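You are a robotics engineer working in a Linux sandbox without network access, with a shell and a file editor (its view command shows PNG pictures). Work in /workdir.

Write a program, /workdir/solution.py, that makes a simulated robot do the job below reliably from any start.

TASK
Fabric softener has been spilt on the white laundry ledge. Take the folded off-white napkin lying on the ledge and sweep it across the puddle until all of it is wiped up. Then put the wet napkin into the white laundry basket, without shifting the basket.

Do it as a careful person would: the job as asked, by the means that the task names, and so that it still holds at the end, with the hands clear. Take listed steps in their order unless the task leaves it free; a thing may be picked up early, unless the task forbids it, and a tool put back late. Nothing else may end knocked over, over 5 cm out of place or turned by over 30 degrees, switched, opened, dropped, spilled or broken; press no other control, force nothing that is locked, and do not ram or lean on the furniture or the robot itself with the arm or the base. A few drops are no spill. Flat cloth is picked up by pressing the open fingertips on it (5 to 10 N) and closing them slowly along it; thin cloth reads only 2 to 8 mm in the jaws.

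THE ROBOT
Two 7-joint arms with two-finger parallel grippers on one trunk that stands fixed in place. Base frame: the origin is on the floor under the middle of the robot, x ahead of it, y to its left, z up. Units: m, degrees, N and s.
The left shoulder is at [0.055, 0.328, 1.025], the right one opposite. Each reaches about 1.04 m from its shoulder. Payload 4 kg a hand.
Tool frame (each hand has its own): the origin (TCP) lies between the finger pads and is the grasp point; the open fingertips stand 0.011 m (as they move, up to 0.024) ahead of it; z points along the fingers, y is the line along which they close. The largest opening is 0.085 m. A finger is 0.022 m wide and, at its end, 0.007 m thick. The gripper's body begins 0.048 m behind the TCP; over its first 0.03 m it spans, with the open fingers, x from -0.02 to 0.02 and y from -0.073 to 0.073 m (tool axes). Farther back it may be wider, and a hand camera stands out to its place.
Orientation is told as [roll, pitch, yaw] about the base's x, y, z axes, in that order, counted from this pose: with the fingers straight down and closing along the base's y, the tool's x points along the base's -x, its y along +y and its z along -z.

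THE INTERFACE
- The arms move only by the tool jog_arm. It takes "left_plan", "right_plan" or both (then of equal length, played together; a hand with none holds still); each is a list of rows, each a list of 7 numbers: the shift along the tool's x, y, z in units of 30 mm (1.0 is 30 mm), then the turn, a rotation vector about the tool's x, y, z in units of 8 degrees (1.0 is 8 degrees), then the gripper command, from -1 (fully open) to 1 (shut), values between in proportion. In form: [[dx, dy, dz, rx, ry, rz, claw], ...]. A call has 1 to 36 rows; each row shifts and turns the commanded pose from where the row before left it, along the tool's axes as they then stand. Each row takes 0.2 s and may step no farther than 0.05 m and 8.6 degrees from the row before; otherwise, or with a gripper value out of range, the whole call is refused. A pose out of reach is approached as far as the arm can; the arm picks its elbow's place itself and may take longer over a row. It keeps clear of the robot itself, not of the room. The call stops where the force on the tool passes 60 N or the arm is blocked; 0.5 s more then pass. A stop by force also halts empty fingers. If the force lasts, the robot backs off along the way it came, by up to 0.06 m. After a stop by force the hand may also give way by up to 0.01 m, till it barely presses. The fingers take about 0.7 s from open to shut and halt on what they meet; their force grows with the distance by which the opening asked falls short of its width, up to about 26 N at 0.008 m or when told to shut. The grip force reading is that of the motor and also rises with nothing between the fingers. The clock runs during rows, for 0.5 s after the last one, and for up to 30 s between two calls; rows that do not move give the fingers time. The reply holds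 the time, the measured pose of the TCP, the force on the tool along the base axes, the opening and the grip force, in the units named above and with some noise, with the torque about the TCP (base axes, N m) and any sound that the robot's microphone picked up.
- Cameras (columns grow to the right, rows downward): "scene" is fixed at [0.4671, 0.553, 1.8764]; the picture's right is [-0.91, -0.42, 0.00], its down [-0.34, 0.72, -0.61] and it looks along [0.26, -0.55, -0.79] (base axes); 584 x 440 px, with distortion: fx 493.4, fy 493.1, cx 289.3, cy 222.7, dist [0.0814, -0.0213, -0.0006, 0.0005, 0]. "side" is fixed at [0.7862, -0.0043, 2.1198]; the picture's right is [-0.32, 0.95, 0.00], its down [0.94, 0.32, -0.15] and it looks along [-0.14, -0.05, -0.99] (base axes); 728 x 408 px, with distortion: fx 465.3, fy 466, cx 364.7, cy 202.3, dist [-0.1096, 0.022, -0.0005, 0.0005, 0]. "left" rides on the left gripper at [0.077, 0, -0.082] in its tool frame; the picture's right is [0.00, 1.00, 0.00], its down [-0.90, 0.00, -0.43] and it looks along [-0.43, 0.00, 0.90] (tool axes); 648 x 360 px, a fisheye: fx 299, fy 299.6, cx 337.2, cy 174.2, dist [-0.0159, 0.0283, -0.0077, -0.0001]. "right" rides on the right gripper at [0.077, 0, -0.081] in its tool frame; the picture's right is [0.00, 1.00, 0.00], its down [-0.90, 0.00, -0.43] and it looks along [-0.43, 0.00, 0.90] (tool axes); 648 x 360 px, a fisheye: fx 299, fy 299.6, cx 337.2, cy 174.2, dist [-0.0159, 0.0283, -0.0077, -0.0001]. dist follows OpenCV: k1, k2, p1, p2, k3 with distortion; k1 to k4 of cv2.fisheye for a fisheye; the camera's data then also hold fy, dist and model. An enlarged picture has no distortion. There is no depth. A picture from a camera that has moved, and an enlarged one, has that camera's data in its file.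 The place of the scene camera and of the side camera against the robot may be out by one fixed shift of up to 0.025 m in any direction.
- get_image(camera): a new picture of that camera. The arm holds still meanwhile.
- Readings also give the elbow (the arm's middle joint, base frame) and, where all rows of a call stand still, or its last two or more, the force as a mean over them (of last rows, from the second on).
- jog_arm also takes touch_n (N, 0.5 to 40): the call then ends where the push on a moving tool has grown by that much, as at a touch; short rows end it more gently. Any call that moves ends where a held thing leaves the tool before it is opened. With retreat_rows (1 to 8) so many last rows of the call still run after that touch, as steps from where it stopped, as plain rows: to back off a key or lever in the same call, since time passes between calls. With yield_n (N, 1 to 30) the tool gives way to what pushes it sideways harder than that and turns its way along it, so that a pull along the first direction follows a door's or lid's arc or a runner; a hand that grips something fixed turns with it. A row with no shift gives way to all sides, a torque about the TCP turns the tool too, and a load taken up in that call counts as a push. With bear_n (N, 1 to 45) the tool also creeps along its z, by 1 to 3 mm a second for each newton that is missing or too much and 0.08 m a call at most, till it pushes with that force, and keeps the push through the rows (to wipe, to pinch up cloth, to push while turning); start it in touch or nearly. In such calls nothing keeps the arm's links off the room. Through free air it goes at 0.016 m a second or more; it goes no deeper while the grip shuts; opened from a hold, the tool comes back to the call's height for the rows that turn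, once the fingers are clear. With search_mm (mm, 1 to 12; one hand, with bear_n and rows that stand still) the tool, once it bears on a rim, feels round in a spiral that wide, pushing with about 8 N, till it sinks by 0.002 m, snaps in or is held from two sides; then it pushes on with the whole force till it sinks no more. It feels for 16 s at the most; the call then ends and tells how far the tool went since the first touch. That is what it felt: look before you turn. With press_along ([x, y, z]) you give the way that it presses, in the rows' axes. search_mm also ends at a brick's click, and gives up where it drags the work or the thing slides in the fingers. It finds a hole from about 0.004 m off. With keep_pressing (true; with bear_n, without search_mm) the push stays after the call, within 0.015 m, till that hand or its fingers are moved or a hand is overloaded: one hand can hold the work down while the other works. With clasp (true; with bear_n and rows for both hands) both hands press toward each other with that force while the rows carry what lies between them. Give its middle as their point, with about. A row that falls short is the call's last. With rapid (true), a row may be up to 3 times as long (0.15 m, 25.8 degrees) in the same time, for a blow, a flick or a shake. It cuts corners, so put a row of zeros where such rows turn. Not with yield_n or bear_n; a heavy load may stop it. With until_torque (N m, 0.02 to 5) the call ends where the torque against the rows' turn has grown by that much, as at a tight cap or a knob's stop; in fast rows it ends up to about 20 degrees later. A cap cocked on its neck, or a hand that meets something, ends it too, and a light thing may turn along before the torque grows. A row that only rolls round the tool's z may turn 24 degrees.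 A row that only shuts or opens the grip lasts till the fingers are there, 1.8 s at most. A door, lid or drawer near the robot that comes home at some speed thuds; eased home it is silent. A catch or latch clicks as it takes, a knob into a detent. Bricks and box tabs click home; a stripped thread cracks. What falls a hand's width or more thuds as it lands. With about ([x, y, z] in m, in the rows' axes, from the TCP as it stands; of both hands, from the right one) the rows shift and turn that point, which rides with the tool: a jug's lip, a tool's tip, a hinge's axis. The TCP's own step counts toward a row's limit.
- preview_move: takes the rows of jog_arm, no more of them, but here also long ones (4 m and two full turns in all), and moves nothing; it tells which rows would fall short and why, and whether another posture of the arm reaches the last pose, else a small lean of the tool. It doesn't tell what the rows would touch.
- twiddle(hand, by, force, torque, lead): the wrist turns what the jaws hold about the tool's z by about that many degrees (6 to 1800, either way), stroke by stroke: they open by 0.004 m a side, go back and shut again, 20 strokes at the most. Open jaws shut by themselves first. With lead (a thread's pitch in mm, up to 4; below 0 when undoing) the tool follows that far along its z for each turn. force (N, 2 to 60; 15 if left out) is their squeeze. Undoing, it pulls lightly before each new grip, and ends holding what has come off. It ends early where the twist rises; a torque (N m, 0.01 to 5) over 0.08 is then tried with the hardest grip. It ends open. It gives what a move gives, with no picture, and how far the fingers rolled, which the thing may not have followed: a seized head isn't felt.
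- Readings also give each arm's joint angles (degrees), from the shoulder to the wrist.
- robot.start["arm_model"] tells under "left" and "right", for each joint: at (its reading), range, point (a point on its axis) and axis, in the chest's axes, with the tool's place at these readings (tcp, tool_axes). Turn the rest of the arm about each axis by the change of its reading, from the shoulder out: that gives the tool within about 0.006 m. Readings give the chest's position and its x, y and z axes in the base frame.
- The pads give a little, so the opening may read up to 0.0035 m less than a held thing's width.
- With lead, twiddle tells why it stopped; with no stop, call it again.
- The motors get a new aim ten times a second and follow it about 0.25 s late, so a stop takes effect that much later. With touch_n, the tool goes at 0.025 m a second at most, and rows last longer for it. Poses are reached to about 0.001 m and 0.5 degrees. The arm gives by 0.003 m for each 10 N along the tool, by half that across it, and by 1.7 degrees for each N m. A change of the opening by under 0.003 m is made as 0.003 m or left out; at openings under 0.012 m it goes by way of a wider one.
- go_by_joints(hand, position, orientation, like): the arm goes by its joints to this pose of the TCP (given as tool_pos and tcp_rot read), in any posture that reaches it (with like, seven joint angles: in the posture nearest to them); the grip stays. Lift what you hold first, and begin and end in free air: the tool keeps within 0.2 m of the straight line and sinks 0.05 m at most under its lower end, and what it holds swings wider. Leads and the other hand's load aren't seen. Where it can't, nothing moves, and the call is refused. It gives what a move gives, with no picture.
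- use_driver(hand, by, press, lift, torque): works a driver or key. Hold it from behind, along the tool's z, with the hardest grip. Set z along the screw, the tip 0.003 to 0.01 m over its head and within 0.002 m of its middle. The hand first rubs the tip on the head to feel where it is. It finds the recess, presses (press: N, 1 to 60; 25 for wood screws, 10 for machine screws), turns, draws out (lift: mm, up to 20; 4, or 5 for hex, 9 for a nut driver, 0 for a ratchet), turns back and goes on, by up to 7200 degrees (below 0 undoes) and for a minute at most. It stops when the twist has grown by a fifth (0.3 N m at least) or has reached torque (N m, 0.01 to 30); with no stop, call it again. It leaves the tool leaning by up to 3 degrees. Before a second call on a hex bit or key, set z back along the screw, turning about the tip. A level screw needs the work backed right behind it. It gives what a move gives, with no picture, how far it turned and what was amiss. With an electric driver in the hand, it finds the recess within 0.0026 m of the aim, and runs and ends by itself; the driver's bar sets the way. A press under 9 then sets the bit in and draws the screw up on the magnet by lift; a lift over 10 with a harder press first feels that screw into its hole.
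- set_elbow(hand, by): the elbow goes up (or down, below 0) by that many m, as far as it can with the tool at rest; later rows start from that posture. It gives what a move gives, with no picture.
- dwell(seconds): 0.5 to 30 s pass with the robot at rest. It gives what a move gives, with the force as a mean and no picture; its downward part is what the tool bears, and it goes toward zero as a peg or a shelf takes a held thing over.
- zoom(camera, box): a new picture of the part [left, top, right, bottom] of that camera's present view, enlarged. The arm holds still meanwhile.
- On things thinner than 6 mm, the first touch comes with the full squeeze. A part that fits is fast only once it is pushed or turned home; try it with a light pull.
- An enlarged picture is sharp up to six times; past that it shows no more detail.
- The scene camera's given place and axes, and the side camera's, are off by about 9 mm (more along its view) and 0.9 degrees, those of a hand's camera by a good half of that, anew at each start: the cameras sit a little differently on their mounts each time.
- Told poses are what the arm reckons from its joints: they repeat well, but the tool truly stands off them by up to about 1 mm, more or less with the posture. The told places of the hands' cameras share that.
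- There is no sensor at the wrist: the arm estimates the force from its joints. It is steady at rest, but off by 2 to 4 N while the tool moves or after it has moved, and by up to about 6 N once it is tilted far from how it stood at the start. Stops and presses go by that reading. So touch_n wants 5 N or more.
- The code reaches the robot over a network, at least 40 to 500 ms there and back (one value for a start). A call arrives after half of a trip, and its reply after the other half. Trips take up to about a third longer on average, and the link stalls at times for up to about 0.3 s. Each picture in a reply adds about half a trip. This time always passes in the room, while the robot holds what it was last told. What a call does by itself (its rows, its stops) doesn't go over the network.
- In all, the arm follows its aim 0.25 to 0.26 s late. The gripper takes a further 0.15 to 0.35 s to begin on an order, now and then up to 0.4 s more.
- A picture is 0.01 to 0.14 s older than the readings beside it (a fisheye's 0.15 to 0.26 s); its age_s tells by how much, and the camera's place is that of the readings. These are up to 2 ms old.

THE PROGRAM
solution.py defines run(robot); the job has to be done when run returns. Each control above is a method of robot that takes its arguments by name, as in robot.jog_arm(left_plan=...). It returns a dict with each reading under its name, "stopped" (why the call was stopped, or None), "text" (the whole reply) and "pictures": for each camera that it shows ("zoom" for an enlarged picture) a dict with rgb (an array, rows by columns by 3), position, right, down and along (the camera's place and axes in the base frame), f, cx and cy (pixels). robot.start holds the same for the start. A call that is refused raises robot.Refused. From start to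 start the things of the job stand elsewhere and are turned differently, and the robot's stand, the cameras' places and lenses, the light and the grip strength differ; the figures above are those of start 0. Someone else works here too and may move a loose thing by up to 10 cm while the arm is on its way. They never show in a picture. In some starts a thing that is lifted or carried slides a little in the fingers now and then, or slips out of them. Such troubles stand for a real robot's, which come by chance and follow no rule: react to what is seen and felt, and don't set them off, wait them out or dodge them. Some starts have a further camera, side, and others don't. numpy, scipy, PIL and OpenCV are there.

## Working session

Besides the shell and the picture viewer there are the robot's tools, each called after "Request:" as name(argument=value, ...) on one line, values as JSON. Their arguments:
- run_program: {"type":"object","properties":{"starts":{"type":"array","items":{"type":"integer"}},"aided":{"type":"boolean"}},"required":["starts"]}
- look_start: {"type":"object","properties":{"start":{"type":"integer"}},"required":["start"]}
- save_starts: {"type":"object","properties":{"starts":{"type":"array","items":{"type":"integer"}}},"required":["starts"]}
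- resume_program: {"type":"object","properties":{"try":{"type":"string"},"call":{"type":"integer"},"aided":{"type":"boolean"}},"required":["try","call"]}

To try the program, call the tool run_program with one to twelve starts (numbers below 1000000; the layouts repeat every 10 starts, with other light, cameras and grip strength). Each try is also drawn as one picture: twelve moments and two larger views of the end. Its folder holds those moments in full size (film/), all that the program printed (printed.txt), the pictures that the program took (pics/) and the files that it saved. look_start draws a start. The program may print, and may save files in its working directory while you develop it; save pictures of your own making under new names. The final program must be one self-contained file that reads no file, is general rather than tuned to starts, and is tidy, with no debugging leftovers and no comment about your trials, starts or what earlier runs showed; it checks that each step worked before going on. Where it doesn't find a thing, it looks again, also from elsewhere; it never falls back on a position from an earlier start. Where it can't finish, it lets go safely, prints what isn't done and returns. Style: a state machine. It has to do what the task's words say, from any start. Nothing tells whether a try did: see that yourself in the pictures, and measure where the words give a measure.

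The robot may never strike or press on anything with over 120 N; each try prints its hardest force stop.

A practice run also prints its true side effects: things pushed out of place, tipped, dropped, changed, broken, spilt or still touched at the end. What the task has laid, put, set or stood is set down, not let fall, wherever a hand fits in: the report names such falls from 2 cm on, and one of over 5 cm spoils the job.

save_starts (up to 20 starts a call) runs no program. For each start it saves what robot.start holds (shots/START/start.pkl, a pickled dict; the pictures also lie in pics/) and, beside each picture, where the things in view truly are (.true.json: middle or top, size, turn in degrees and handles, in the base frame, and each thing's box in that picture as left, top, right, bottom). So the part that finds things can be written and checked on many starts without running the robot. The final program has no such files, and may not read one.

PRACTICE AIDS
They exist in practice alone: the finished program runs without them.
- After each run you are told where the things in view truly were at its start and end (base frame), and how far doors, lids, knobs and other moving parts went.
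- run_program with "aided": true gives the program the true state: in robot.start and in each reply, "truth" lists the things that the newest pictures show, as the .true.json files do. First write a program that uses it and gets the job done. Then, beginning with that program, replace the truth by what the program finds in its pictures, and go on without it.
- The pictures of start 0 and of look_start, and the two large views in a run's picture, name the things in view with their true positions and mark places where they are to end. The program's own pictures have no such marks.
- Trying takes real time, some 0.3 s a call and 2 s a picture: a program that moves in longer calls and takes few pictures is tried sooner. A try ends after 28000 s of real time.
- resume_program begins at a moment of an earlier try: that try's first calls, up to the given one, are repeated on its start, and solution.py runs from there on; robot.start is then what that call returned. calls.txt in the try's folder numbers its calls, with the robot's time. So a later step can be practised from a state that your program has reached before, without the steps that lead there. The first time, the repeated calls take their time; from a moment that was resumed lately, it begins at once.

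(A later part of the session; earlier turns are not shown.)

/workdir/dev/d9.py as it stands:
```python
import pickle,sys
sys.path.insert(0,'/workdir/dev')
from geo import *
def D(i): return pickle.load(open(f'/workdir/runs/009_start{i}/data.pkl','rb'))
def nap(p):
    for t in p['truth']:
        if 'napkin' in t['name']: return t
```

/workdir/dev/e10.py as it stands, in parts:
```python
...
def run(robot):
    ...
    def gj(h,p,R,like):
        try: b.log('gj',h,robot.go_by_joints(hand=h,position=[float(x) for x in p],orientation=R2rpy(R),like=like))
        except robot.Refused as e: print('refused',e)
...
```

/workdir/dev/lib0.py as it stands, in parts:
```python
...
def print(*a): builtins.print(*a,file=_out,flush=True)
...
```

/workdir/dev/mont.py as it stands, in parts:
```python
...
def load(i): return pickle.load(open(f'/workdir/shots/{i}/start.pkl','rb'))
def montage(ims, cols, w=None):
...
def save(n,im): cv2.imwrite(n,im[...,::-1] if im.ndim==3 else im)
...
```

```bash
cd /workdir; for i in 20 21 25; do echo == $i; sed -E 's/ T \[[^]]*\]//' runs/010_start$i/log.txt | cut -c1-230; done
```

```text
== 20
[-108.7, -20.3, -77.8, 89.8, -20.0, 94.3, -149.8] [104.2, -27.7, 70.1, 92.9, 26.1, 96.5, 146.7]
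gj t 8.1 [0.4502, -0.3302, 1.1802] [0.1, 20.0, 179.9] F [-1.8, 2.7, -1.1] w 0.0851 0.2 q [-13.8, -3.7, -12.4, 88.8, -1.2, 74.8, 1.3] STOP 
     napkin [0.726, -0.221, 0.907] -101.0 0 [0.9, 0.914]
go t 9.9 [0.5997, -0.3289, 1.1602] [-0.1, 30.8, -179.8] F [-0.2, 2.9, 0.0] w 0.0851 0.0 q [-10.8, 9.8, -13.0, 83.0, 3.2, 56.7, -2.2] STOP 
go t 12.4 [0.7171, -0.2216, 0.9598] [-0.2, 30.4, 179.6] F [-0.9, 2.6, -0.8] w 0.0851 0.1 q [7.6, 34.3, -7.4, 83.8, 19.2, 33.6, -26.3] STOP 
     napkin [0.755, -0.278, 0.907] -102.0 0 [0.9, 0.914]
go t 13.8 [0.7445, -0.2785, 0.9499] [0.2, 29.9, -179.7] F [-0.7, 2.7, -1.5] w 0.0851 0.1 q [-0.7, 37.6, -10.7, 79.8, 17.1, 34.2, -17.5] STOP 
     napkin [0.763, -0.294, 0.907] -102.0 0 [0.9, 0.914]
touch t 16.1 [0.7447, -0.2781, 0.9283] [0.1, 30.0, -179.8] F [-0.9, 1.7, 1.0] w 0.0851 0.6 q [-0.2, 39.0, -9.7, 81.5, 17.6, 31.0, -18.3] STOP stopped in row 8 (right hand): the force on the tool changed by as much as was asked; th
drag t 16.9 [0.7412, -0.2697, 0.9276] [0.1, 30.2, -179.8] F [0.4, 2.4, 3.1] w 0.0851 0.6 q [1.1, 38.5, -8.9, 82.6, 17.8, 30.2, -19.6] STOP 
     napkin [0.76, -0.285, 0.906] -102.0 0 [0.899, 0.913]
turn-20 t 19.9 [0.7403, -0.2702, 0.9267] [0.1, 29.9, 160.4] F [0.8, 2.1, 7.7] w 0.0855 0.6 q [15.3, 40.1, 6.4, 78.9, 18.4, 36.6, -43.4] STOP 
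     napkin [0.759, -0.285, 0.906] -102.0 0 [0.899, 0.913]
turn20 t 24.7 [0.7402, -0.269, 0.9265] [-0.1, 30.9, -161.1] F [1.6, 4.7, 8.2] w 0.0855 1.3 q [-13.9, 41.3, -25.9, 82.1, 16.0, 30.2, 5.5] STOP 
     napkin [0.757, -0.285, 0.906] -102.0 0 [0.899, 0.913]
turn0 t 27.7 [0.7102, -0.2721, 0.9267] [0.3, 29.5, -179.4] F [2.8, 1.2, 6.6] w 0.0855 1.2 q [1.5, 35.2, -8.1, 88.7, 17.2, 28.0, -19.5] STOP 
     napkin [0.727, -0.294, 0.906] -115.0 0 [0.899, 0.913]
go t 29.3 [0.7376, -0.269, 1.0214] [0.2, 29.4, -179.9] F [-1.5, 3.9, -3.0] w 0.0851 0.1 q [0.6, 33.3, -10.7, 73.2, 14.1, 45.3, -15.3] STOP 
     napkin [0.727, -0.294, 0.907] -115.0 0 [0.9, 0.914]
go t 31.8 [0.5507, -0.42, 1.0497] [0.1, 45.0, -154.9] F [-0.2, 1.5, -0.6] w 0.0851 0.1 q [-82.8, 24.6, -68.3, 110.2, -19.1, 29.0, 62.5] STOP 
go t 35.6 [0.5597, -0.3595, 0.9059] [90.0, 0.1, -60.0] F [-0.2, 3.1, -2.2] w 0.0851 0.0 q [-79.3, 87.8, -55.1, 129.8, 66.7, -36.9, 129.2] STOP 
go t 38.0 [0.5598, -0.6002, 0.9073] [89.8, 0.1, -74.9] F [-1.0, 4.7, -2.4] w 0.0851 0.0 q [-96.6, 83.4, -56.3, 110.6, 98.3, -33.7, 87.9] STOP 
go t 43.1 [0.4485, -0.6499, 1.1501] [-0.2, 20.5, 180.0] F [-0.3, 1.7, 1.0] w 0.0851 0.1 q [-84.3, 23.9, -57.6, 71.6, 9.3, 77.3, 31.6] STOP 
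gj t 51.4 [0.4494, 0.33, 1.2796] [0.3, 39.9, -179.7] F [0.9, -1.3, -0.9] w 0.0851 0.0 q [-0.6, -15.4, 0.0, 89.4, -0.5, 66.0, 0.4] STOP 
go t 54.4 [0.6204, 0.1996, 1.3604] [-0.4, 52.2, 179.5] F [0.7, -1.5, 0.4] w 0.0851 0.1 q [7.8, 7.0, -17.7, 63.4, 24.2, 62.2, -26.0] STOP 
go t 57.7 [0.66, 0.1858, 1.3592] [-45.0, -0.1, 89.8] F [0.1, -1.3, -0.3] w 0.0851 0.0 q [7.3, 20.4, -27.0, 41.3, 30.0, 79.0, 66.1] STOP 
go t 60.9 [0.5497, -0.1018, 1.2007] [-69.9, 0.5, 68.1] F [0.4, -1.8, 1.1] w 0.0851 0.0 q [37.6, 15.7, -22.9, 98.8, 93.5, 37.5, -12.8] STOP 
go t 64.1 [0.5519, -0.2788, 1.0003] [-90.0, -0.3, 68.3] F [0.4, -0.5, 1.4] w 0.0851 0.0 q [57.2, 58.6, -17.8, 87.1, 135.0, 74.8, -54.2] STOP 
go t 65.5 [0.5701, -0.2794, 0.9068] [-90.0, -0.3, 67.8] F [1.5, 0.0, 0.7] w 0.0851 0.0 q [57.0, 69.5, -14.9, 82.9, 140.0, 77.0, -61.0] STOP 
go t 71.9 [0.7396, 0.2004, 1.2984] [-45.0, 0.1, 79.9] F [0.3, -1.0, 0.7] w 0.0851 0.1 q [-8.3, 30.8, -48.6, 42.7, 36.2, 70.1, 75.0] STOP 
go t 75.0 [0.8302, 0.1858, 1.0792] [-34.1, 0.0, 80.1] F [0.0, -2.1, -1.3] w 0.0851 0.1 q [-2.6, 49.8, -43.0, 42.1, 40.9, 63.1, 73.3] STOP 
go t 77.6 [0.7194, 0.1993, 1.2997] [-39.9, 0.1, 80.0] F [1.0, -0.8, -1.2] w 0.0851 0.1 q [-4.7, 31.9, -47.7, 35.9, 36.0, 79.7, 76.7] STOP 
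== 21
[101.1, -24.0, 72.1, 92.8, 22.9, 94.5, 151.4] [-70.4, 25.2, -101.7, 89.8, 24.8, 95.1, 149.8]
gj t 8.2 [0.4499, -0.3296, 1.1798] [0.2, 19.9, -179.9] F [0.2, 1.5, -2.1] w 0.0851 0.1 q [-19.5, -3.6, -17.7, 88.6, -1.5, 75.0, 1.8] STOP 
     napkin [0.741, -0.206, 0.907] -5.0 0 [0.9, 0.914]
go t 10.1 [0.6006, -0.3307, 1.1603] [-0.2, 30.8, 179.8] F [0.7, 0.6, -1.3] w 0.0851 0.1 q [-15.2, 10.3, -18.4, 82.7, 5.0, 56.9, -3.8] STOP 
go t 12.9 [0.7316, -0.205, 0.9607] [-0.2, 30.4, 179.8] F [2.3, -0.2, -0.5] w 0.0851 0.0 q [9.0, 36.4, -7.6, 79.8, 19.7, 35.8, -27.2] STOP 
     napkin [0.747, -0.262, 0.907] -4.0 0 [0.9, 0.914]
     napkin [0.749, -0.271, 0.907] -4.0 0 [0.9, 0.914]
go t 14.3 [0.7385, -0.2717, 0.9507] [-0.2, 30.0, 179.9] F [2.6, 0.1, 0.3] w 0.0851 0.0 q [-0.2, 36.8, -10.7, 81.1, 17.5, 33.6, -18.9] STOP 
     napkin [0.751, -0.297, 0.907] -4.0 0 [0.9, 0.914]
touch t 16.5 [0.7394, -0.2721, 0.9289] [0.3, 29.8, -179.6] F [2.3, 0.6, -0.7] w 0.0851 0.0 q [0.5, 38.4, -9.6, 82.4, 18.2, 31.0, -19.4] STOP stopped in row 8 (right hand): the force on the tool changed by as much as was asked; the
drag t 18.4 [0.741, -0.2188, 0.9264] [0.1, 30.4, -179.7] F [0.4, -0.8, 7.4] w 0.0858 1.1 q [8.2, 39.3, -6.2, 81.1, 19.3, 31.2, -25.7] STOP 
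     napkin [0.752, -0.25, 0.906] -4.0 0 [0.899, 0.913]
turn-20 t 21.4 [0.741, -0.2196, 0.9262] [0.0, 30.2, 160.2] F [2.0, -1.0, 7.5] w 0.0858 1.1 q [21.2, 41.7, 7.9, 76.0, 19.3, 39.2, -48.6] STOP 
     napkin [0.751, -0.25, 0.906] -4.0 0 [0.899, 0.913]
turn20 t 26.3 [0.7401, -0.2197, 0.9256] [-0.6, 30.2, -161.2] F [3.3, 0.3, 8.8] w 0.0861 1.0 q [-7.1, 41.6, -23.3, 80.5, 16.6, 31.4, 0.2] STOP 
     napkin [0.749, -0.25, 0.906] -4.0 0 [0.899, 0.913]
turn0 t 29.2 [0.7107, -0.2187, 0.9265] [0.0, 30.4, -179.3] F [4.9, 0.5, 7.8] w 0.0851 0.4 q [9.5, 35.7, -4.5, 88.0, 18.7, 27.7, -26.2] STOP 
     napkin [0.716, -0.253, 0.906] -17.0 0 [0.899, 0.913]
go t 30.9 [0.7386, -0.2218, 1.0209] [0.4, 28.8, 179.9] F [1.4, 0.9, -1.9] w 0.0851 0.0 q [7.5, 34.6, -7.7, 70.4, 14.8, 47.8, -20.2] STOP 
     napkin [0.715, -0.253, 0.907] -17.0 0 [0.9, 0.914]
go t 33.6 [0.5502, -0.4204, 1.049] [0.1, 45.5, -154.8] F [2.4, 0.9, -0.6] w 0.0851 0.0 q [-82.7, 24.1, -67.3, 110.7, -21.9, 28.9, 65.4] STOP 
go t 37.5 [0.5599, -0.3095, 0.9063] [89.7, -0.1, -59.8] F [2.1, 1.3, -0.6] w 0.0851 0.1 q [-67.8, 84.0, -48.5, 134.7, 57.7, -51.6, 136.7] STOP 
go t 40.0 [0.5586, -0.5507, 0.9068] [89.7, 0.1, -75.2] F [3.3, 1.3, -1.0] w 0.0851 0.0 q [-91.6, 79.8, -50.2, 118.8, 81.5, -40.9, 104.9] STOP 
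go t 45.1 [0.449, -0.6493, 1.1504] [-0.2, 20.3, 179.9] F [1.4, 1.1, -1.3] w 0.0851 0.0 q [-82.8, 23.2, -54.8, 71.3, 7.9, 77.4, 32.5] STOP 
gj t 53.6 [0.4503, 0.33, 1.2801] [0.0, 40.1, 179.8] F [-2.3, 0.2, -1.3] w 0.0851 0.0 q [1.5, -15.4, 1.3, 89.4, 0.4, 65.8, 0.0] STOP 
go t 56.5 [0.6196, 0.2019, 1.3597] [0.1, 51.8, -179.6] F [-1.4, -0.5, -0.8] w 0.0851 0.0 q [9.3, 7.0, -15.6, 63.1, 23.4, 62.7, -25.9] STOP 
go t 60.8 [0.6599, 0.2339, 1.3604] [-45.1, 0.1, 90.2] F [-1.0, 0.0, -0.7] w 0.0851 0.0 q [0.8, 17.6, -24.2, 44.7, 22.7, 76.0, 71.8] STOP 
go t 64.9 [0.55, -0.0482, 1.1996] [-69.9, -0.3, 68.0] F [-0.7, 1.0, -0.3] w 0.0851 0.1 q [28.7, 10.4, -25.8, 105.8, 96.8, 32.0, -15.1] STOP 
go t 67.6 [0.549, -0.2309, 0.9998] [-89.9, 0.1, 67.6] F [-1.3, 1.5, -0.3] w 0.0851 0.0 q [50.5, 56.5, -23.7, 97.5, 140.5, 80.9, -57.2] STOP 
go t 69.8 [0.5699, -0.2314, 0.9078] [-90.2, -0.1, 68.0] F [-1.6, 0.5, -0.6] w 0.0851 0.2 q [50.9, 68.1, -20.0, 92.4, 145.4, 84.1, -63.0] STOP 
go t 76.3 [0.7387, 0.2511, 1.2983] [-45.0, 0.2, 80.1] F [-2.4, 0.0, -0.5] w 0.0851 0.0 q [-16.7, 30.1, -52.0, 45.0, 33.4, 68.8, 79.4] STOP 
go t 78.9 [0.8306, 0.236, 1.0804] [-34.0, -0.2, 80.1] F [-1.7, -0.5, -1.1] w 0.0851 0.1 q [-8.5, 49.1, -45.0, 44.4, 39.8, 62.1, 77.1] STOP 
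go t 81.7 [0.7205, 0.2505, 1.3002] [-39.9, -0.2, 80.0] F [-1.4, 0.8, -0.8] w 0.0851 0.1 q [-12.6, 31.3, -50.7, 38.0, 33.8, 78.7, 81.0] STOP 
== 25
[-108.7, -20.1, -77.9, 89.8, -19.9, 94.3, -149.9] [104.2, -27.6, 70.0, 92.9, 26.1, 96.5, 146.7]
gj t 8.1 [0.4501, -0.33, 1.1796] [0.0, 20.0, 179.8] F [0.4, 0.7, -1.3] w 0.0853 0.0 q [-14.3, -3.7, -12.8, 88.8, -1.3, 74.8, 1.3] STOP 
     napkin [0.848, -0.259, 0.907] -94.0 0 [0.9, 0.914]
go t 9.8 [0.6006, -0.3291, 1.1609] [-0.2, 30.9, -179.8] F [-0.3, -0.9, -1.3] w 0.0853 0.1 q [-11.1, 9.8, -13.3, 82.9, 3.2, 56.6, -2.1] STOP 
go t 12.8 [0.8382, -0.2601, 0.96] [0.2, 30.1, 179.9] F [-0.4, 1.3, -1.9] w 0.0853 0.1 q [2.8, 50.1, -9.1, 52.9, 14.3, 48.0, -13.7] STOP 
     napkin [0.83, -0.295, 0.907] -94.0 0 [0.9, 0.914]
     napkin [0.822, -0.311, 0.907] -94.0 0 [0.9, 0.914]
go t 14.0 [0.8121, -0.3117, 0.9499] [0.2, 30.2, 179.9] F [1.8, -0.3, 0.2] w 0.0853 0.0 q [-3.2, 46.0, -10.6, 63.4, 13.5, 41.4, -10.0] STOP 
     napkin [0.811, -0.333, 0.907] -94.0 0 [0.9, 0.914]
touch t 16.4 [0.812, -0.3108, 0.9263] [0.0, 30.3, -179.8] F [1.9, -0.1, 1.8] w 0.0853 0.8 q [-3.3, 47.2, -10.3, 65.5, 13.6, 37.9, -10.1] STOP stopped in row 9 (right hand): the force on the tool changed by as much as was asked; th
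drag t 17.6 [0.7912, -0.3199, 0.9257] [-0.1, 30.1, -179.9] F [3.9, 1.0, 3.3] w 0.0853 0.5 q [-4.6, 44.6, -10.5, 71.1, 13.5, 35.1, -9.8] STOP 
     napkin [0.791, -0.342, 0.906] -94.0 0 [0.899, 0.913]
turn-20 t 20.5 [0.7894, -0.3203, 0.9248] [0.2, 29.7, 160.2] F [2.8, 0.1, 7.5] w 0.0856 1.3 q [8.3, 45.6, 4.8, 68.0, 14.2, 40.4, -34.4] STOP 
     napkin [0.79, -0.342, 0.906] -94.0 0 [0.899, 0.913]
turn20 t 25.2 [0.7918, -0.3194, 0.9251] [-0.2, 30.7, -161.0] F [0.5, 1.3, 9.0] w 0.0856 1.3 q [-16.7, 48.0, -25.7, 68.7, 11.8, 37.6, 15.3] STOP 
     napkin [0.787, -0.342, 0.906] -93.0 0 [0.899, 0.913]
turn0 t 28.0 [0.7609, -0.3215, 0.9249] [0.3, 30.0, -179.0] F [6.9, -0.2, 7.6] w 0.0856 1.9 q [-4.9, 40.8, -9.9, 78.7, 12.9, 31.3, -9.2] STOP 
     napkin [0.756, -0.345, 0.906] -105.0 0 [0.899, 0.913]
     napkin [0.755, -0.345, 0.906] -105.0 0 [0.899, 0.913]
go t 29.6 [0.7879, -0.3191, 1.0171] [0.1, 29.1, 179.8] F [0.2, -0.5, -0.5] w 0.0853 0.1 q [-4.0, 40.4, -10.7, 61.1, 10.8, 50.2, -7.5] STOP 
     napkin [0.755, -0.345, 0.907] -105.0 0 [0.9, 0.914]
go t 31.9 [0.5501, -0.4204, 1.0506] [0.5, 45.0, -154.5] F [1.4, 0.8, -3.7] w 0.0853 0.1 q [-82.8, 24.0, -67.9, 110.3, -20.0, 29.3, 63.4] STOP 
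go t 35.7 [0.6104, -0.4096, 0.9064] [90.1, 0.2, -60.0] F [0.0, -0.4, -3.1] w 0.0853 0.1 q [-85.3, 103.2, -75.5, 117.1, 73.7, -8.0, 124.2] STOP 
go t 38.1 [0.6089, -0.6501, 0.9069] [90.0, 0.2, -74.9] F [-0.1, -0.5, -3.0] w 0.0853 0.0 q [-95.9, 119.4, -102.5, 96.9, 61.3, 25.2, 144.6] STOP 
go t 43.2 [0.4501, -0.6489, 1.1501] [0.0, 19.9, 179.7] F [1.8, 0.7, -1.2] w 0.0853 0.1 q [-77.5, 20.7, -45.2, 71.4, 3.1, 77.2, 35.8] STOP 
gj t 51.5 [0.4501, 0.3298, 1.2801] [0.1, 39.8, 179.9] F [-1.1, 1.0, -2.8] w 0.0853 0.0 q [0.0, -15.2, 0.3, 89.1, -0.3, 66.3, 0.5] STOP 
go t 54.5 [0.6198, 0.2014, 1.3608] [0.2, 52.0, -179.6] F [0.9, 1.3, -3.3] w 0.0853 0.0 q [8.0, 7.0, -17.3, 63.1, 24.0, 62.6, -26.3] STOP 
go t 58.0 [0.7101, 0.1346, 1.3595] [-45.4, -0.1, 90.0] F [-1.0, 0.8, -1.9] w 0.0853 0.0 q [19.9, 34.2, -23.9, 17.2, 37.4, 88.2, 68.2] STOP 
go t 62.0 [0.5998, -0.1497, 1.2006] [-70.0, 0.0, 67.9] F [-1.3, 1.5, -5.2] w 0.0853 0.1 q [44.1, 23.6, -14.2, 86.6, 88.6, 34.8, -5.6] STOP 
go t 64.7 [0.599, -0.3299, 0.9995] [-89.8, 0.1, 68.0] F [-2.1, 1.6, -3.1] w 0.0853 0.1 q [61.3, 63.0, -7.7, 71.1, 129.9, 61.7, -51.4] STOP 
go t 66.8 [0.6204, -0.3307, 0.9074] [-90.1, -0.1, 68.1] F [-2.5, 2.2, -4.1] w 0.0853 0.1 q [60.6, 73.8, -5.7, 65.2, 133.8, 63.1, -57.4] STOP 
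go t 73.2 [0.7903, 0.1501, 1.2985] [-45.1, 0.0, 79.7] F [-0.4, -0.7, -1.9] w 0.0853 0.0 q [8.3, 42.5, -45.1, 17.5, 44.5, 79.7, 79.2] STOP 
go t 75.8 [0.8774, 0.1361, 1.0783] [-34.2, 0.1, 80.2] F [-0.3, 0.0, -0.8] w 0.0853 0.0 q [14.0, 65.3, -40.0, 1.3, 42.5, 79.7, 85.2] STOP 
go t 78.7 [0.7911, 0.1463, 1.2605] [-39.0, 0.0, 80.1] F [0.0, 1.1, -3.0] w 0.0853 0.0 q [14.9, 49.1, -29.6, 2.5, 32.6, 89.9, 84.9] STOP 
     ['left hand out of reach, approached as far as the arm can: row 8 (row 8: joint 4 at its end (1 is at the shoulder); short by 0.019 m and 0.0 degrees)']
```

```bash
cd /workdir/dev; python3 -c "
import pickle
for i in range(10): print(pickle.load(open(f'/workdir/shots/{i}/start.pkl','rb'))['chest position'],end=' ')
"; mkdir -p parts; cat > parts/a_head.py <<'E'
"""Wipe the spilt softener off the ledge with the folded napkin, then lay the napkin in the basket.

The napkin is a stiff flat pad, so it is slid to the ledge's front edge and taken by its faces.
The right hand takes it, sweeps it across the puddle and wipes with it until the ledge looks dry.
The left hand then takes it and sets it down on the basket's floor.
Units are metres, degrees and newtons; places are in the base frame.
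"""
from collections import namedtuple
from itertools import product

import cv2
import numpy as np
from scipy import ndimage, optimize, signal
from scipy.spatial.transform import Rotation

# Sizes of the furniture and the things; their places are measured at run time.
LEDGE_HEIGHT = 0.90
NAPKIN_SIDE = 0.164
NAPKIN_THICKNESS = 0.014
BASKET_FLOOR_HEIGHT = 0.938
BASKET_RIM_HEIGHT = 1.17
BASKET_FLOOR = np.array([0.120, 0.206])    # half-axes of the basket's rounded outlines
BASKET_MOUTH = np.array([0.173, 0.267])
BASKET_LIP = np.array([0.1906, 0.2833])
BASKET_SLOTS = np.array([0.166, 0.2587])   # where the slots end, under the solid top band
BASKET_SLOTS_HEIGHT = 1.138
BASKET_ROUNDNESS = 2.41

# The robot.
FULL_OPENING = 0.085
FINGERS_DOWN = np.diag([-1.0, 1.0, -1.0])
UP = np.array([0.0, 0.0, 1.0])

Napkin = namedtuple("Napkin", "centre yaw")
Basket = namedtuple("Basket", "centre yaw")


# ---------------------------------------------------------------- geometry

def rotation(axes, angles):
    return Rotation.from_euler(axes, angles, degrees=True).as_matrix()


def direction(heading):
    return np.array([np.cos(np.radians(heading)), np.sin(np.radians(heading)), 0.0])


def leaning(tilt, heading=0.0):
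    """Tool axes: fingers down, tilted toward the heading, side by side, with the camera on top."""
    return rotation("yz", [-tilt, heading]) @ np.diag([1.0, -1.0, -1.0])


def level(heading, pitch=0.0):
    """Tool axes: fingers along the heading, pitched down, one over the other, camera on the right."""
    return rotation("yz", [pitch, heading]) @ np.array([[0.0, 0, 1], [-1, 0, 0], [0, -1, 0]])


def quarter(angle):
    """The turn within 45 degrees that leaves a square as this angle does."""
    return (angle + 45.0) % 90.0 - 45.0


def box_points(*sides):
    return np.array(list(product(*sides)), float)


def lifted(point, z):
    return np.array([point[0], point[1], z])

E
cat > parts/b_see.py <<'E'

# ---------------------------------------------------------------- seeing

def blur(image, sigma):
    return cv2.GaussianBlur(image, (0, 0), sigma)


def ramp(value, zero, one):
    """0 at `zero`, 1 at `one`, and never beyond -1 or 1."""
    return np.clip((value - zero) / (one - zero), -1.0, 1.0)


class View:
    """A picture from a hand's fisheye camera, with the pixels that the hand itself hides."""

    def __init__(self, picture, tool_position, tool_axes, opening):
        self.picture = picture
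        self.tool_axes = tool_axes
        self.position = np.array(picture["position"], float)
        self.axes = np.array([picture[key] for key in ("right", "down", "along")], float)
        self.log = np.log(picture["rgb"].astype(np.float32) + 8.0)
        height, width = self.log.shape[:2]
        rows, columns = np.mgrid[:height, :width]
        hidden = np.hypot(columns - picture["cx"], rows - picture["cy"]) > 1.03 * picture["f"]
        hidden[:2] = hidden[-2:] = hidden[:, :2] = hidden[:, -2:] = True
        hidden = hidden.astype(np.uint8)
        pad = opening / 2
        finger = np.vstack([box_points((-0.02, 0.02), (pad - 0.009, pad + 0.022), (-0.03, 0.018)),
                            box_points((-0.026, 0.026), (pad - 0.02, 0.08), (-0.075, -0.025))])
        for side in (1, -1):
            outline = self.pixels(finger * [1, side, 1] @ tool_axes.T + tool_position)
            cv2.fillConvexPoly(hidden, cv2.convexHull(outline.astype(np.int32)), 1)
        self.free = 1.0 - hidden.astype(np.float32)

    def pixels(self, points, mount=None):
        """Where points fall in the picture; `mount` is the camera's shift and turn on the tool."""
        position, axes = self.position, self.axes
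        if mount is not None:
            position = position + self.tool_axes @ mount[:3]
            axes = axes @ Rotation.from_rotvec(self.tool_axes @ mount[3:]).as_matrix().T
        x, y, z = np.moveaxis((points - position) @ axes.T, -1, 0)
        radius = np.hypot(x, y) + 1e-9
        angle = np.arctan2(radius, z)
        scale = angle * np.polyval([*self.picture["dist"][::-1], 1.0], angle ** 2) / radius
        return np.stack([self.picture["cx"] + self.picture["f"] * x * scale,
                         self.picture["cy"] + self.picture["fy"] * y * scale], -1)


def sample(image, pixels):
    return ndimage.map_coordinates(image, [pixels[..., 1], pixels[..., 0]], order=1)


class Plan:
    """A view redrawn from above on a level plane; its rows follow x and its columns y."""

    CELL = 0.0015

    def __init__(self, view, z, centre, half_size):
        self.xs, self.ys = (np.arange(c - h, c + h, self.CELL) for c, h in zip(centre, half_size))
        self.x, self.y = np.meshgrid(self.xs, self.ys, indexing="ij")
        pixels = view.pixels(np.stack([self.x, self.y, np.full_like(self.x, z)], -1))
        pixels = pixels.astype(np.float32)
        pixels_per_cell = self.CELL * view.picture["f"] / (view.position[2] - z)
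        log = cv2.remap(blur(view.log, 0.35 * pixels_per_cell), pixels, None, cv2.INTER_LINEAR,
                        borderMode=cv2.BORDER_REPLICATE)
        self.seen = cv2.remap(view.free, pixels, None, cv2.INTER_LINEAR) > 0.99
        self.light = log.mean(2)
        self.yellow = blur((log[..., 0] + log[..., 1]) / 2 - log[..., 2], 1.0)
        self.grain = self._grain()
        self.bright = self.seen & (blur(self.light, 2) > self.typical(self.light, self.seen, 75) - 0.7)

    def _grain(self):
        """The logarithm of fine speckle; edges and lines do not count."""
        speckle = blur(self.light, 0.8) - blur(self.light, 2.0)
        gx, gy = np.gradient(speckle)
        xx, xy, yy = blur(gx * gx, 2.5), blur(gx * gy, 2.5), blur(gy * gy, 2.5)
        return 0.5 * np.log(np.maximum((xx + yy) / 2 - np.hypot((xx - yy) / 2, xy), 1e-8))

    @staticmethod
    def typical(values, where, percentile=50):
        return np.percentile(values[where], percentile) if where.any() else 0.0

    def at(self, image, points):
        cells = (points[..., :2] - [self.xs[0], self.ys[0]]) / self.CELL
        return sample(image, cells[..., ::-1])

    def beyond_square(self, napkin):
        """How far each cell lies outside the napkin's outline (below 0 inside it)."""
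        offset = np.stack([self.x, self.y], -1) - napkin.centre[:2]
        return np.abs(offset @ rotation("z", napkin.yaw)[:2, :2]).max(-1) - NAPKIN_SIDE / 2


def cloth_map(plan):
    """From 1 where a cell looks like the speckled off-white napkin to -1 where it does not."""
    smooth = plan.typical(plan.grain, plan.bright, 25)
    plain = plan.bright & (plan.grain < smooth + 0.2)
    threshold = max(smooth + 0.4, np.log(0.0018))
    tint = blur(plan.yellow, 1.5) - plan.typical(plan.yellow, plain, 30)
    cloth = np.minimum.reduce([ramp(plan.grain, threshold, threshold + 0.2),
                               ramp(plan.grain, np.log(0.03), np.log(0.02)),
                               ramp(tint, -0.005, 0.01), ramp(tint, 0.16, 0.12),
                               np.where(plan.bright, 1.0, -1.0)])
    return np.where(plan.seen, cloth, 0.0)


def find_napkin(plan):
    """The napkin's middle and turn, or None: a speckled square, then fitted to its four edges."""
    cloth = cloth_map(plan)
    coarse = blur(cloth, 1.0)[::3, ::3]
    reach = np.arange(-32, 33) * 3 * plan.CELL
    grid = np.stack(np.meshgrid(reach, reach, indexing="ij"), -1)
    best = (-np.inf,)
    for yaw in range(-45, 45, 5):
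        beyond = np.abs(grid @ rotation("z", yaw)[:2, :2]).max(-1) - NAPKIN_SIDE / 2
        inside, around = beyond < 0, (beyond > 0.004) & (beyond < 0.02)
        score = signal.fftconvolve(coarse, inside / inside.sum() - 0.5 * around / around.sum(), "same")
        i, j = np.unravel_index(score.argmax(), score.shape)
        best = max(best, (score[i, j], plan.xs[3 * i], plan.ys[3 * j], yaw))

    light = blur(plan.light, 1.0)
    seen = plan.seen.astype(np.float32)
    along = np.linspace(-0.42, 0.42, 30) * NAPKIN_SIDE

    def edge_strength(x, y, yaw, side):
        normals = np.array([direction(yaw + 90 * k)[:2] for k in range(4)])[:, None]
        outline = [x, y] + normals * side / 2 + np.roll(normals, 1, 0) * along[:, None]
        inner, outer = outline - 0.0025 * normals, outline + 0.0025 * normals
        tint = plan.at(plan.yellow, inner) - plan.at(plan.yellow, outer)
        shade = plan.at(light, inner) - plan.at(light, outer)
        visible = plan.at(seen, inner) * plan.at(seen, outer)
        return np.tanh(np.hypot(tint / 0.03, shade / 0.3)) * visible + 0.25 * (1 - visible)

    fit = np.array([*best[1:], NAPKIN_SIDE])
    for shift, turn in ((0.006, 3.0), (0.003, 1.5), (0.003, 1.5), (0.001, 0.5), (0.001, 0.5)):
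        steps = box_points(*[(-1, 0, 1)] * 4) * [shift, shift, turn, shift]
        options = [o for o in fit + steps if abs(o[3] / NAPKIN_SIDE - 1) < 0.08]
        fit = max(options, key=lambda option: edge_strength(*option).mean())

    napkin = Napkin(np.array([fit[0], fit[1], 0.0]), quarter(fit[2]))
    inside = (plan.beyond_square(napkin) < -0.008) & plan.seen
    share_seen = inside.sum() * plan.CELL ** 2 / (NAPKIN_SIDE - 0.016) ** 2
    find_napkin.dbg = (best[0], share_seen, cloth[inside].mean() if inside.any() else 0, edge_strength(*fit).mean(1), fit[3]) #DBG
    if share_seen < 0.4 or cloth[inside].mean() < 0.3 or edge_strength(*fit).mean() < 0.35:
        return None
    return napkin
E
cat > v6.py <<'E'
from d9 import *
import sys,time
src=open('parts/a_head.py').read()+open('parts/b_see.py').read()
exec(src)
ims=[]
for name in sys.argv[1:]:
  for i in range(20,30):
    d=D(i); p=d[name]; v=View(p,*p['pose'],0.085); t0=time.time()
    pl=Plan(v,0.911,(v.position[0]+0.07,v.position[1]),(0.22,0.36)); n=find_napkin(pl); t=nap(p)
    dbg=find_napkin.dbg
    print(name,i,n and t and ((n.centre-t['centre'])[:2]*1000).round(0),n and t and round(quarter(n.yaw-t['yaw']),1),[np.round(x,3) for x in dbg],round(time.time()-t0,2))
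    im=np.dstack([np.clip((pl.light-3)*100,0,255)]*3); c=cloth_map(pl); im[...,1]=np.clip(im[...,1]+40*c,0,255); im[~pl.seen]*=0.5
    if n: im[abs(pl.beyond_square(n))<0.0008]=(255,0,0)
    ims.append(im[::-1,::-1].astype(np.uint8))
save('o.png',montage(ims,5,1600))
E
python3 v6.py first survey near hover puddle
```

```text
[-0.0, 0.0001, 1.0247] [-0.0001, 0.0, 1.0249] [-0.0, 0.0001, 1.0248] [-0.0002, 0.0001, 1.0247] [0.0001, 0.0002, 1.0248] [0.0, 0.0, 1.0247] [-0.0001, -0.0, 1.0248] [0.0001, -0.0002, 1.0248] [0.0002, -0.0, 1.0249] [0.0, -0.0, 1.0247] first 20 [-0.  2.] -1.0 [np.float64(1.103), np.float64(1.0), np.float64(1.0), array([0.666, 0.76 , 0.523, 0.811], dtype=float32), np.float64(0.173)] 0.09
first 21 [-1.  7.] 0.0 [np.float64(1.11), np.float64(1.0), np.float64(0.908), array([0.724, 0.725, 0.825, 0.779], dtype=float32), np.float64(0.172)] 0.08
first 22 [-4.  1.] -0.5 [np.float64(1.155), np.float64(1.0), np.float64(1.0), array([0.62 , 0.81 , 0.826, 0.779], dtype=float32), np.float64(0.168)] 0.08
first 23 [1. 2.] 0.5 [np.float64(1.054), np.float64(1.0), np.float64(1.0), array([0.762, 0.819, 0.812, 0.852], dtype=float32), np.float64(0.168)] 0.07
first 24 [-3. -2.] 0.0 [np.float64(1.148), np.float64(1.0), np.float64(1.0), array([0.572, 0.725, 0.804, 0.721], dtype=float32), np.float64(0.169)] 0.07
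first 25 [ 2. -3.] -4.0 [np.float64(0.846), np.float64(0.744), np.float64(1.0), array([0.25 , 0.665, 0.633, 0.556], dtype=float32), np.float64(0.171)] 0.08
first 26 [-8. -2.] 0.5 [np.float64(1.129), np.float64(1.001), np.float64(1.0), array([0.698, 0.734, 0.818, 0.806], dtype=float32), np.float64(0.163)] 0.08
first 27 [-3. -5.] -1.0 [np.float64(1.198), np.float64(1.007), np.float64(1.0), array([0.645, 0.666, 0.857, 0.83 ], dtype=float32), np.float64(0.165)] 0.08
first 28 [-1. -4.] -0.5 [np.float64(1.207), np.float64(1.0), np.float64(1.0), array([0.786, 0.787, 0.865, 0.856], dtype=float32), np.float64(0.168)] 0.07
first 29 [4. 5.] -1.0 [np.float64(1.021), np.float64(1.0), np.float64(1.0), array([0.722, 0.705, 0.833, 0.789], dtype=float32), np.float64(0.175)] 0.08
survey 20 [-2.  2.] -1.0 [np.float64(0.877), np.float64(0.63), np.float64(1.0), array([0.837, 0.598, 0.25 , 0.817], dtype=float32), np.float64(0.172)] 0.08
survey 21 [-1.  5.] 0.5 [np.float64(0.961), np.float64(0.786), np.float64(0.991), array([0.763, 0.556, 0.463, 0.791], dtype=float32), np.float64(0.171)] 0.08
survey 22 [-3.  1.] -0.5 [np.float64(1.096), np.float64(0.966), np.float64(1.0), array([0.773, 0.785, 0.491, 0.757], dtype=float32), np.float64(0.168)] 0.08
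survey 23 [ 1. -0.] 0.5 [np.float64(1.041), np.float64(0.859), np.float64(1.0), array([0.839, 0.788, 0.302, 0.812], dtype=float32), np.float64(0.169)] 0.07
survey 24 [-2. -3.] -0.5 [np.float64(1.031), np.float64(0.879), np.float64(1.0), array([0.764, 0.656, 0.451, 0.754], dtype=float32), np.float64(0.169)] 0.08
survey 25 [ 9. -0.] 0.5 [np.float64(1.025), np.float64(1.0), np.float64(0.985), array([0.917, 0.957, 0.742, 0.815], dtype=float32), np.float64(0.169)] 0.08
survey 26 [-4. -5.] 0.5 [np.float64(0.902), np.float64(0.918), np.float64(1.0), array([0.709, 0.746, 0.312, 0.858], dtype=float32), np.float64(0.162)] 0.08
survey 27 [-1. -2.] 0.0 [np.float64(1.249), np.float64(0.999), np.float64(1.0), array([0.699, 0.746, 0.625, 0.784], dtype=float32), np.float64(0.167)] 0.08
survey 28 [ 3. -4.] -1.0 [np.float64(0.999), np.float64(0.805), np.float64(1.0), array([0.843, 0.716, 0.4  , 0.832], dtype=float32), np.float64(0.167)] 0.08
survey 29 [5. 6.] -0.5 [np.float64(0.924), np.float64(0.766), np.float64(1.0), array([0.803, 0.724, 0.25 , 0.805], dtype=float32), np.float64(0.176)] 0.08
near 20 [-3.  2.] -2.0 [np.float64(0.973), np.float64(0.852), np.float64(1.0), array([0.822, 0.554, 0.653, 0.495], dtype=float32), np.float64(0.174)] 0.08
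near 21 [-2.  3.] 1.5 [np.float64(0.91), np.float64(0.855), np.float64(1.0), array([0.818, 0.51 , 0.736, 0.497], dtype=float32), np.float64(0.17)] 0.07
near 22 [-5.  1.] -1.0 [np.float64(0.99), np.float64(0.849), np.float64(1.0), array([0.842, 0.55 , 0.561, 0.445], dtype=float32), np.float64(0.167)] 0.08
near 23 [ 2. -1.] 0.5 [np.float64(0.957), np.float64(0.872), np.float64(1.0), array([0.81 , 0.698, 0.551, 0.614], dtype=float32), np.float64(0.166)] 0.08
near 24 [-2. -3.] 4.0 [np.float64(0.934), np.float64(0.872), np.float64(1.0), array([0.719, 0.439, 0.521, 0.396], dtype=float32), np.float64(0.171)] 0.07
near 25 [ 6. -2.] 0.0 [np.float64(0.912), np.float64(0.877), np.float64(0.921), array([0.958, 0.654, 0.568, 0.544], dtype=float32), np.float64(0.166)] 0.07
near 26 [-2. -1.] 1.5 [np.float64(0.885), np.float64(0.863), np.float64(0.917), array([0.887, 0.52 , 0.499, 0.543], dtype=float32), np.float64(0.158)] 0.08
near 27 [ 1. -3.] 0.0 [np.float64(1.036), np.float64(0.88), np.float64(1.0), array([0.82 , 0.499, 0.58 , 0.488], dtype=float32), np.float64(0.164)] 0.08
near 28 [ 1. -4.] -0.5 [np.float64(1.023), np.float64(0.884), np.float64(1.0), array([0.885, 0.633, 0.674, 0.569], dtype=float32), np.float64(0.167)] 0.08
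near 29 [-1.  3.] -0.5 [np.float64(0.878), np.float64(0.867), np.float64(0.921), array([0.939, 0.613, 0.556, 0.583], dtype=float32), np.float64(0.175)] 0.08
hover 20 [-14.   8.] -0.5 [np.float64(0.755), np.float64(0.83), np.float64(0.708), array([0.461, 0.535, 0.496, 0.486], dtype=float32), np.float64(0.175)] 0.08
hover 21 [ 0. -0.] 3.0 [np.float64(0.822), np.float64(0.683), np.float64(0.999), array([0.849, 0.467, 0.25 , 0.408], dtype=float32), np.float64(0.17)] 0.08
hover 22 [-6. -1.] 0.5 [np.float64(0.619), np.float64(0.653), np.float64(0.789), array([0.942, 0.755, 0.329, 0.857], dtype=float32), np.float64(0.167)] 0.08
hover 23 [ 6. -0.] 0.0 [np.float64(0.849), np.float64(0.702), np.float64(0.986), array([0.868, 0.629, 0.25 , 0.273], dtype=float32), np.float64(0.159)] 0.07
hover 24 [ 2. -5.] 4.0 [np.float64(0.706), np.float64(0.692), np.float64(0.775), array([0.801, 0.421, 0.25 , 0.395], dtype=float32), np.float64(0.166)] 0.08
hover 25 None None [np.float64(0.603), np.float64(0.791), np.float64(0.704), array([0.582, 0.278, 0.377, 0.157], dtype=float32), np.float64(0.163)] 0.07
hover 26 [ 6. -2.] 1.5 [np.float64(0.337), np.float64(0.707), np.float64(0.343), array([0.722, 0.47 , 0.606, 0.47 ], dtype=float32), np.float64(0.155)] 0.08
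hover 27 [-1. -5.] 1.0 [np.float64(0.768), np.float64(0.683), np.float64(0.954), array([0.854, 0.438, 0.25 , 0.421], dtype=float32), np.float64(0.165)] 0.08
hover 28 [ 2. -4.] 0.0 [np.float64(0.768), np.float64(0.682), np.float64(0.846), array([0.917, 0.555, 0.25 , 0.339], dtype=float32), np.float64(0.165)] 0.08
hover 29 [12.  7.] -1.0 [np.float64(0.543), np.float64(0.724), np.float64(0.532), array([0.942, 0.593, 0.25 , 0.204], dtype=float32), np.float64(0.159)] 0.07
puddle 20 [-0.  4.] -1.0 [np.float64(1.06), np.float64(0.929), np.float64(1.0), array([0.848, 0.617, 0.407, 0.713], dtype=float32), np.float64(0.174)] 0.08
puddle 21 [ 7. -9.] 0.0 [np.float64(0.813), np.float64(0.728), np.float64(0.92), array([0.901, 0.153, 0.25 , 0.533], dtype=float32), np.float64(0.151)] 0.07
puddle 22 [-7. -1.] 0.5 [np.float64(0.998), np.float64(0.999), np.float64(0.996), array([0.935, 0.831, 0.652, 0.877], dtype=float32), np.float64(0.168)] 0.08
puddle 23 [ 5. -6.] 0.0 [np.float64(0.885), np.float64(0.793), np.float64(1.0), array([0.878, 0.672, 0.284, 0.393], dtype=float32), np.float64(0.169)] 0.08
puddle 24 [ 2. -5.] 0.0 [np.float64(0.919), np.float64(0.816), np.float64(1.0), array([0.747, 0.697, 0.258, 0.606], dtype=float32), np.float64(0.169)] 0.08
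puddle 25 [ 7. -5.] 0.5 [np.float64(1.056), np.float64(1.0), np.float64(0.978), array([0.911, 0.87 , 0.703, 0.972], dtype=float32), np.float64(0.169)] 0.08
puddle 26 [ -5. -11.] 1.0 [np.float64(1.044), np.float64(0.966), np.float64(0.999), array([0.751, 0.605, 0.482, 0.843], dtype=float32), np.float64(0.16)] 0.08
puddle 27 [-1. -6.] -1.0 [np.float64(1.052), np.float64(0.926), np.float64(1.0), array([0.768, 0.723, 0.285, 0.844], dtype=float32), np.float64(0.167)] 0.08
puddle 28 [ 3. -7.] -0.5 [np.float64(0.854), np.float64(0.679), np.float64(1.0), array([0.928, 0.723, 0.276, 0.432], dtype=float32), np.float64(0.166)] 0.08
puddle 29 [14. 14.] -1.0 [np.float64(0.817), np.float64(0.836), np.float64(0.998), array([0.956, 0.651, 0.2  , 0.215], dtype=float32), np.float64(0.156)] 0.08
```

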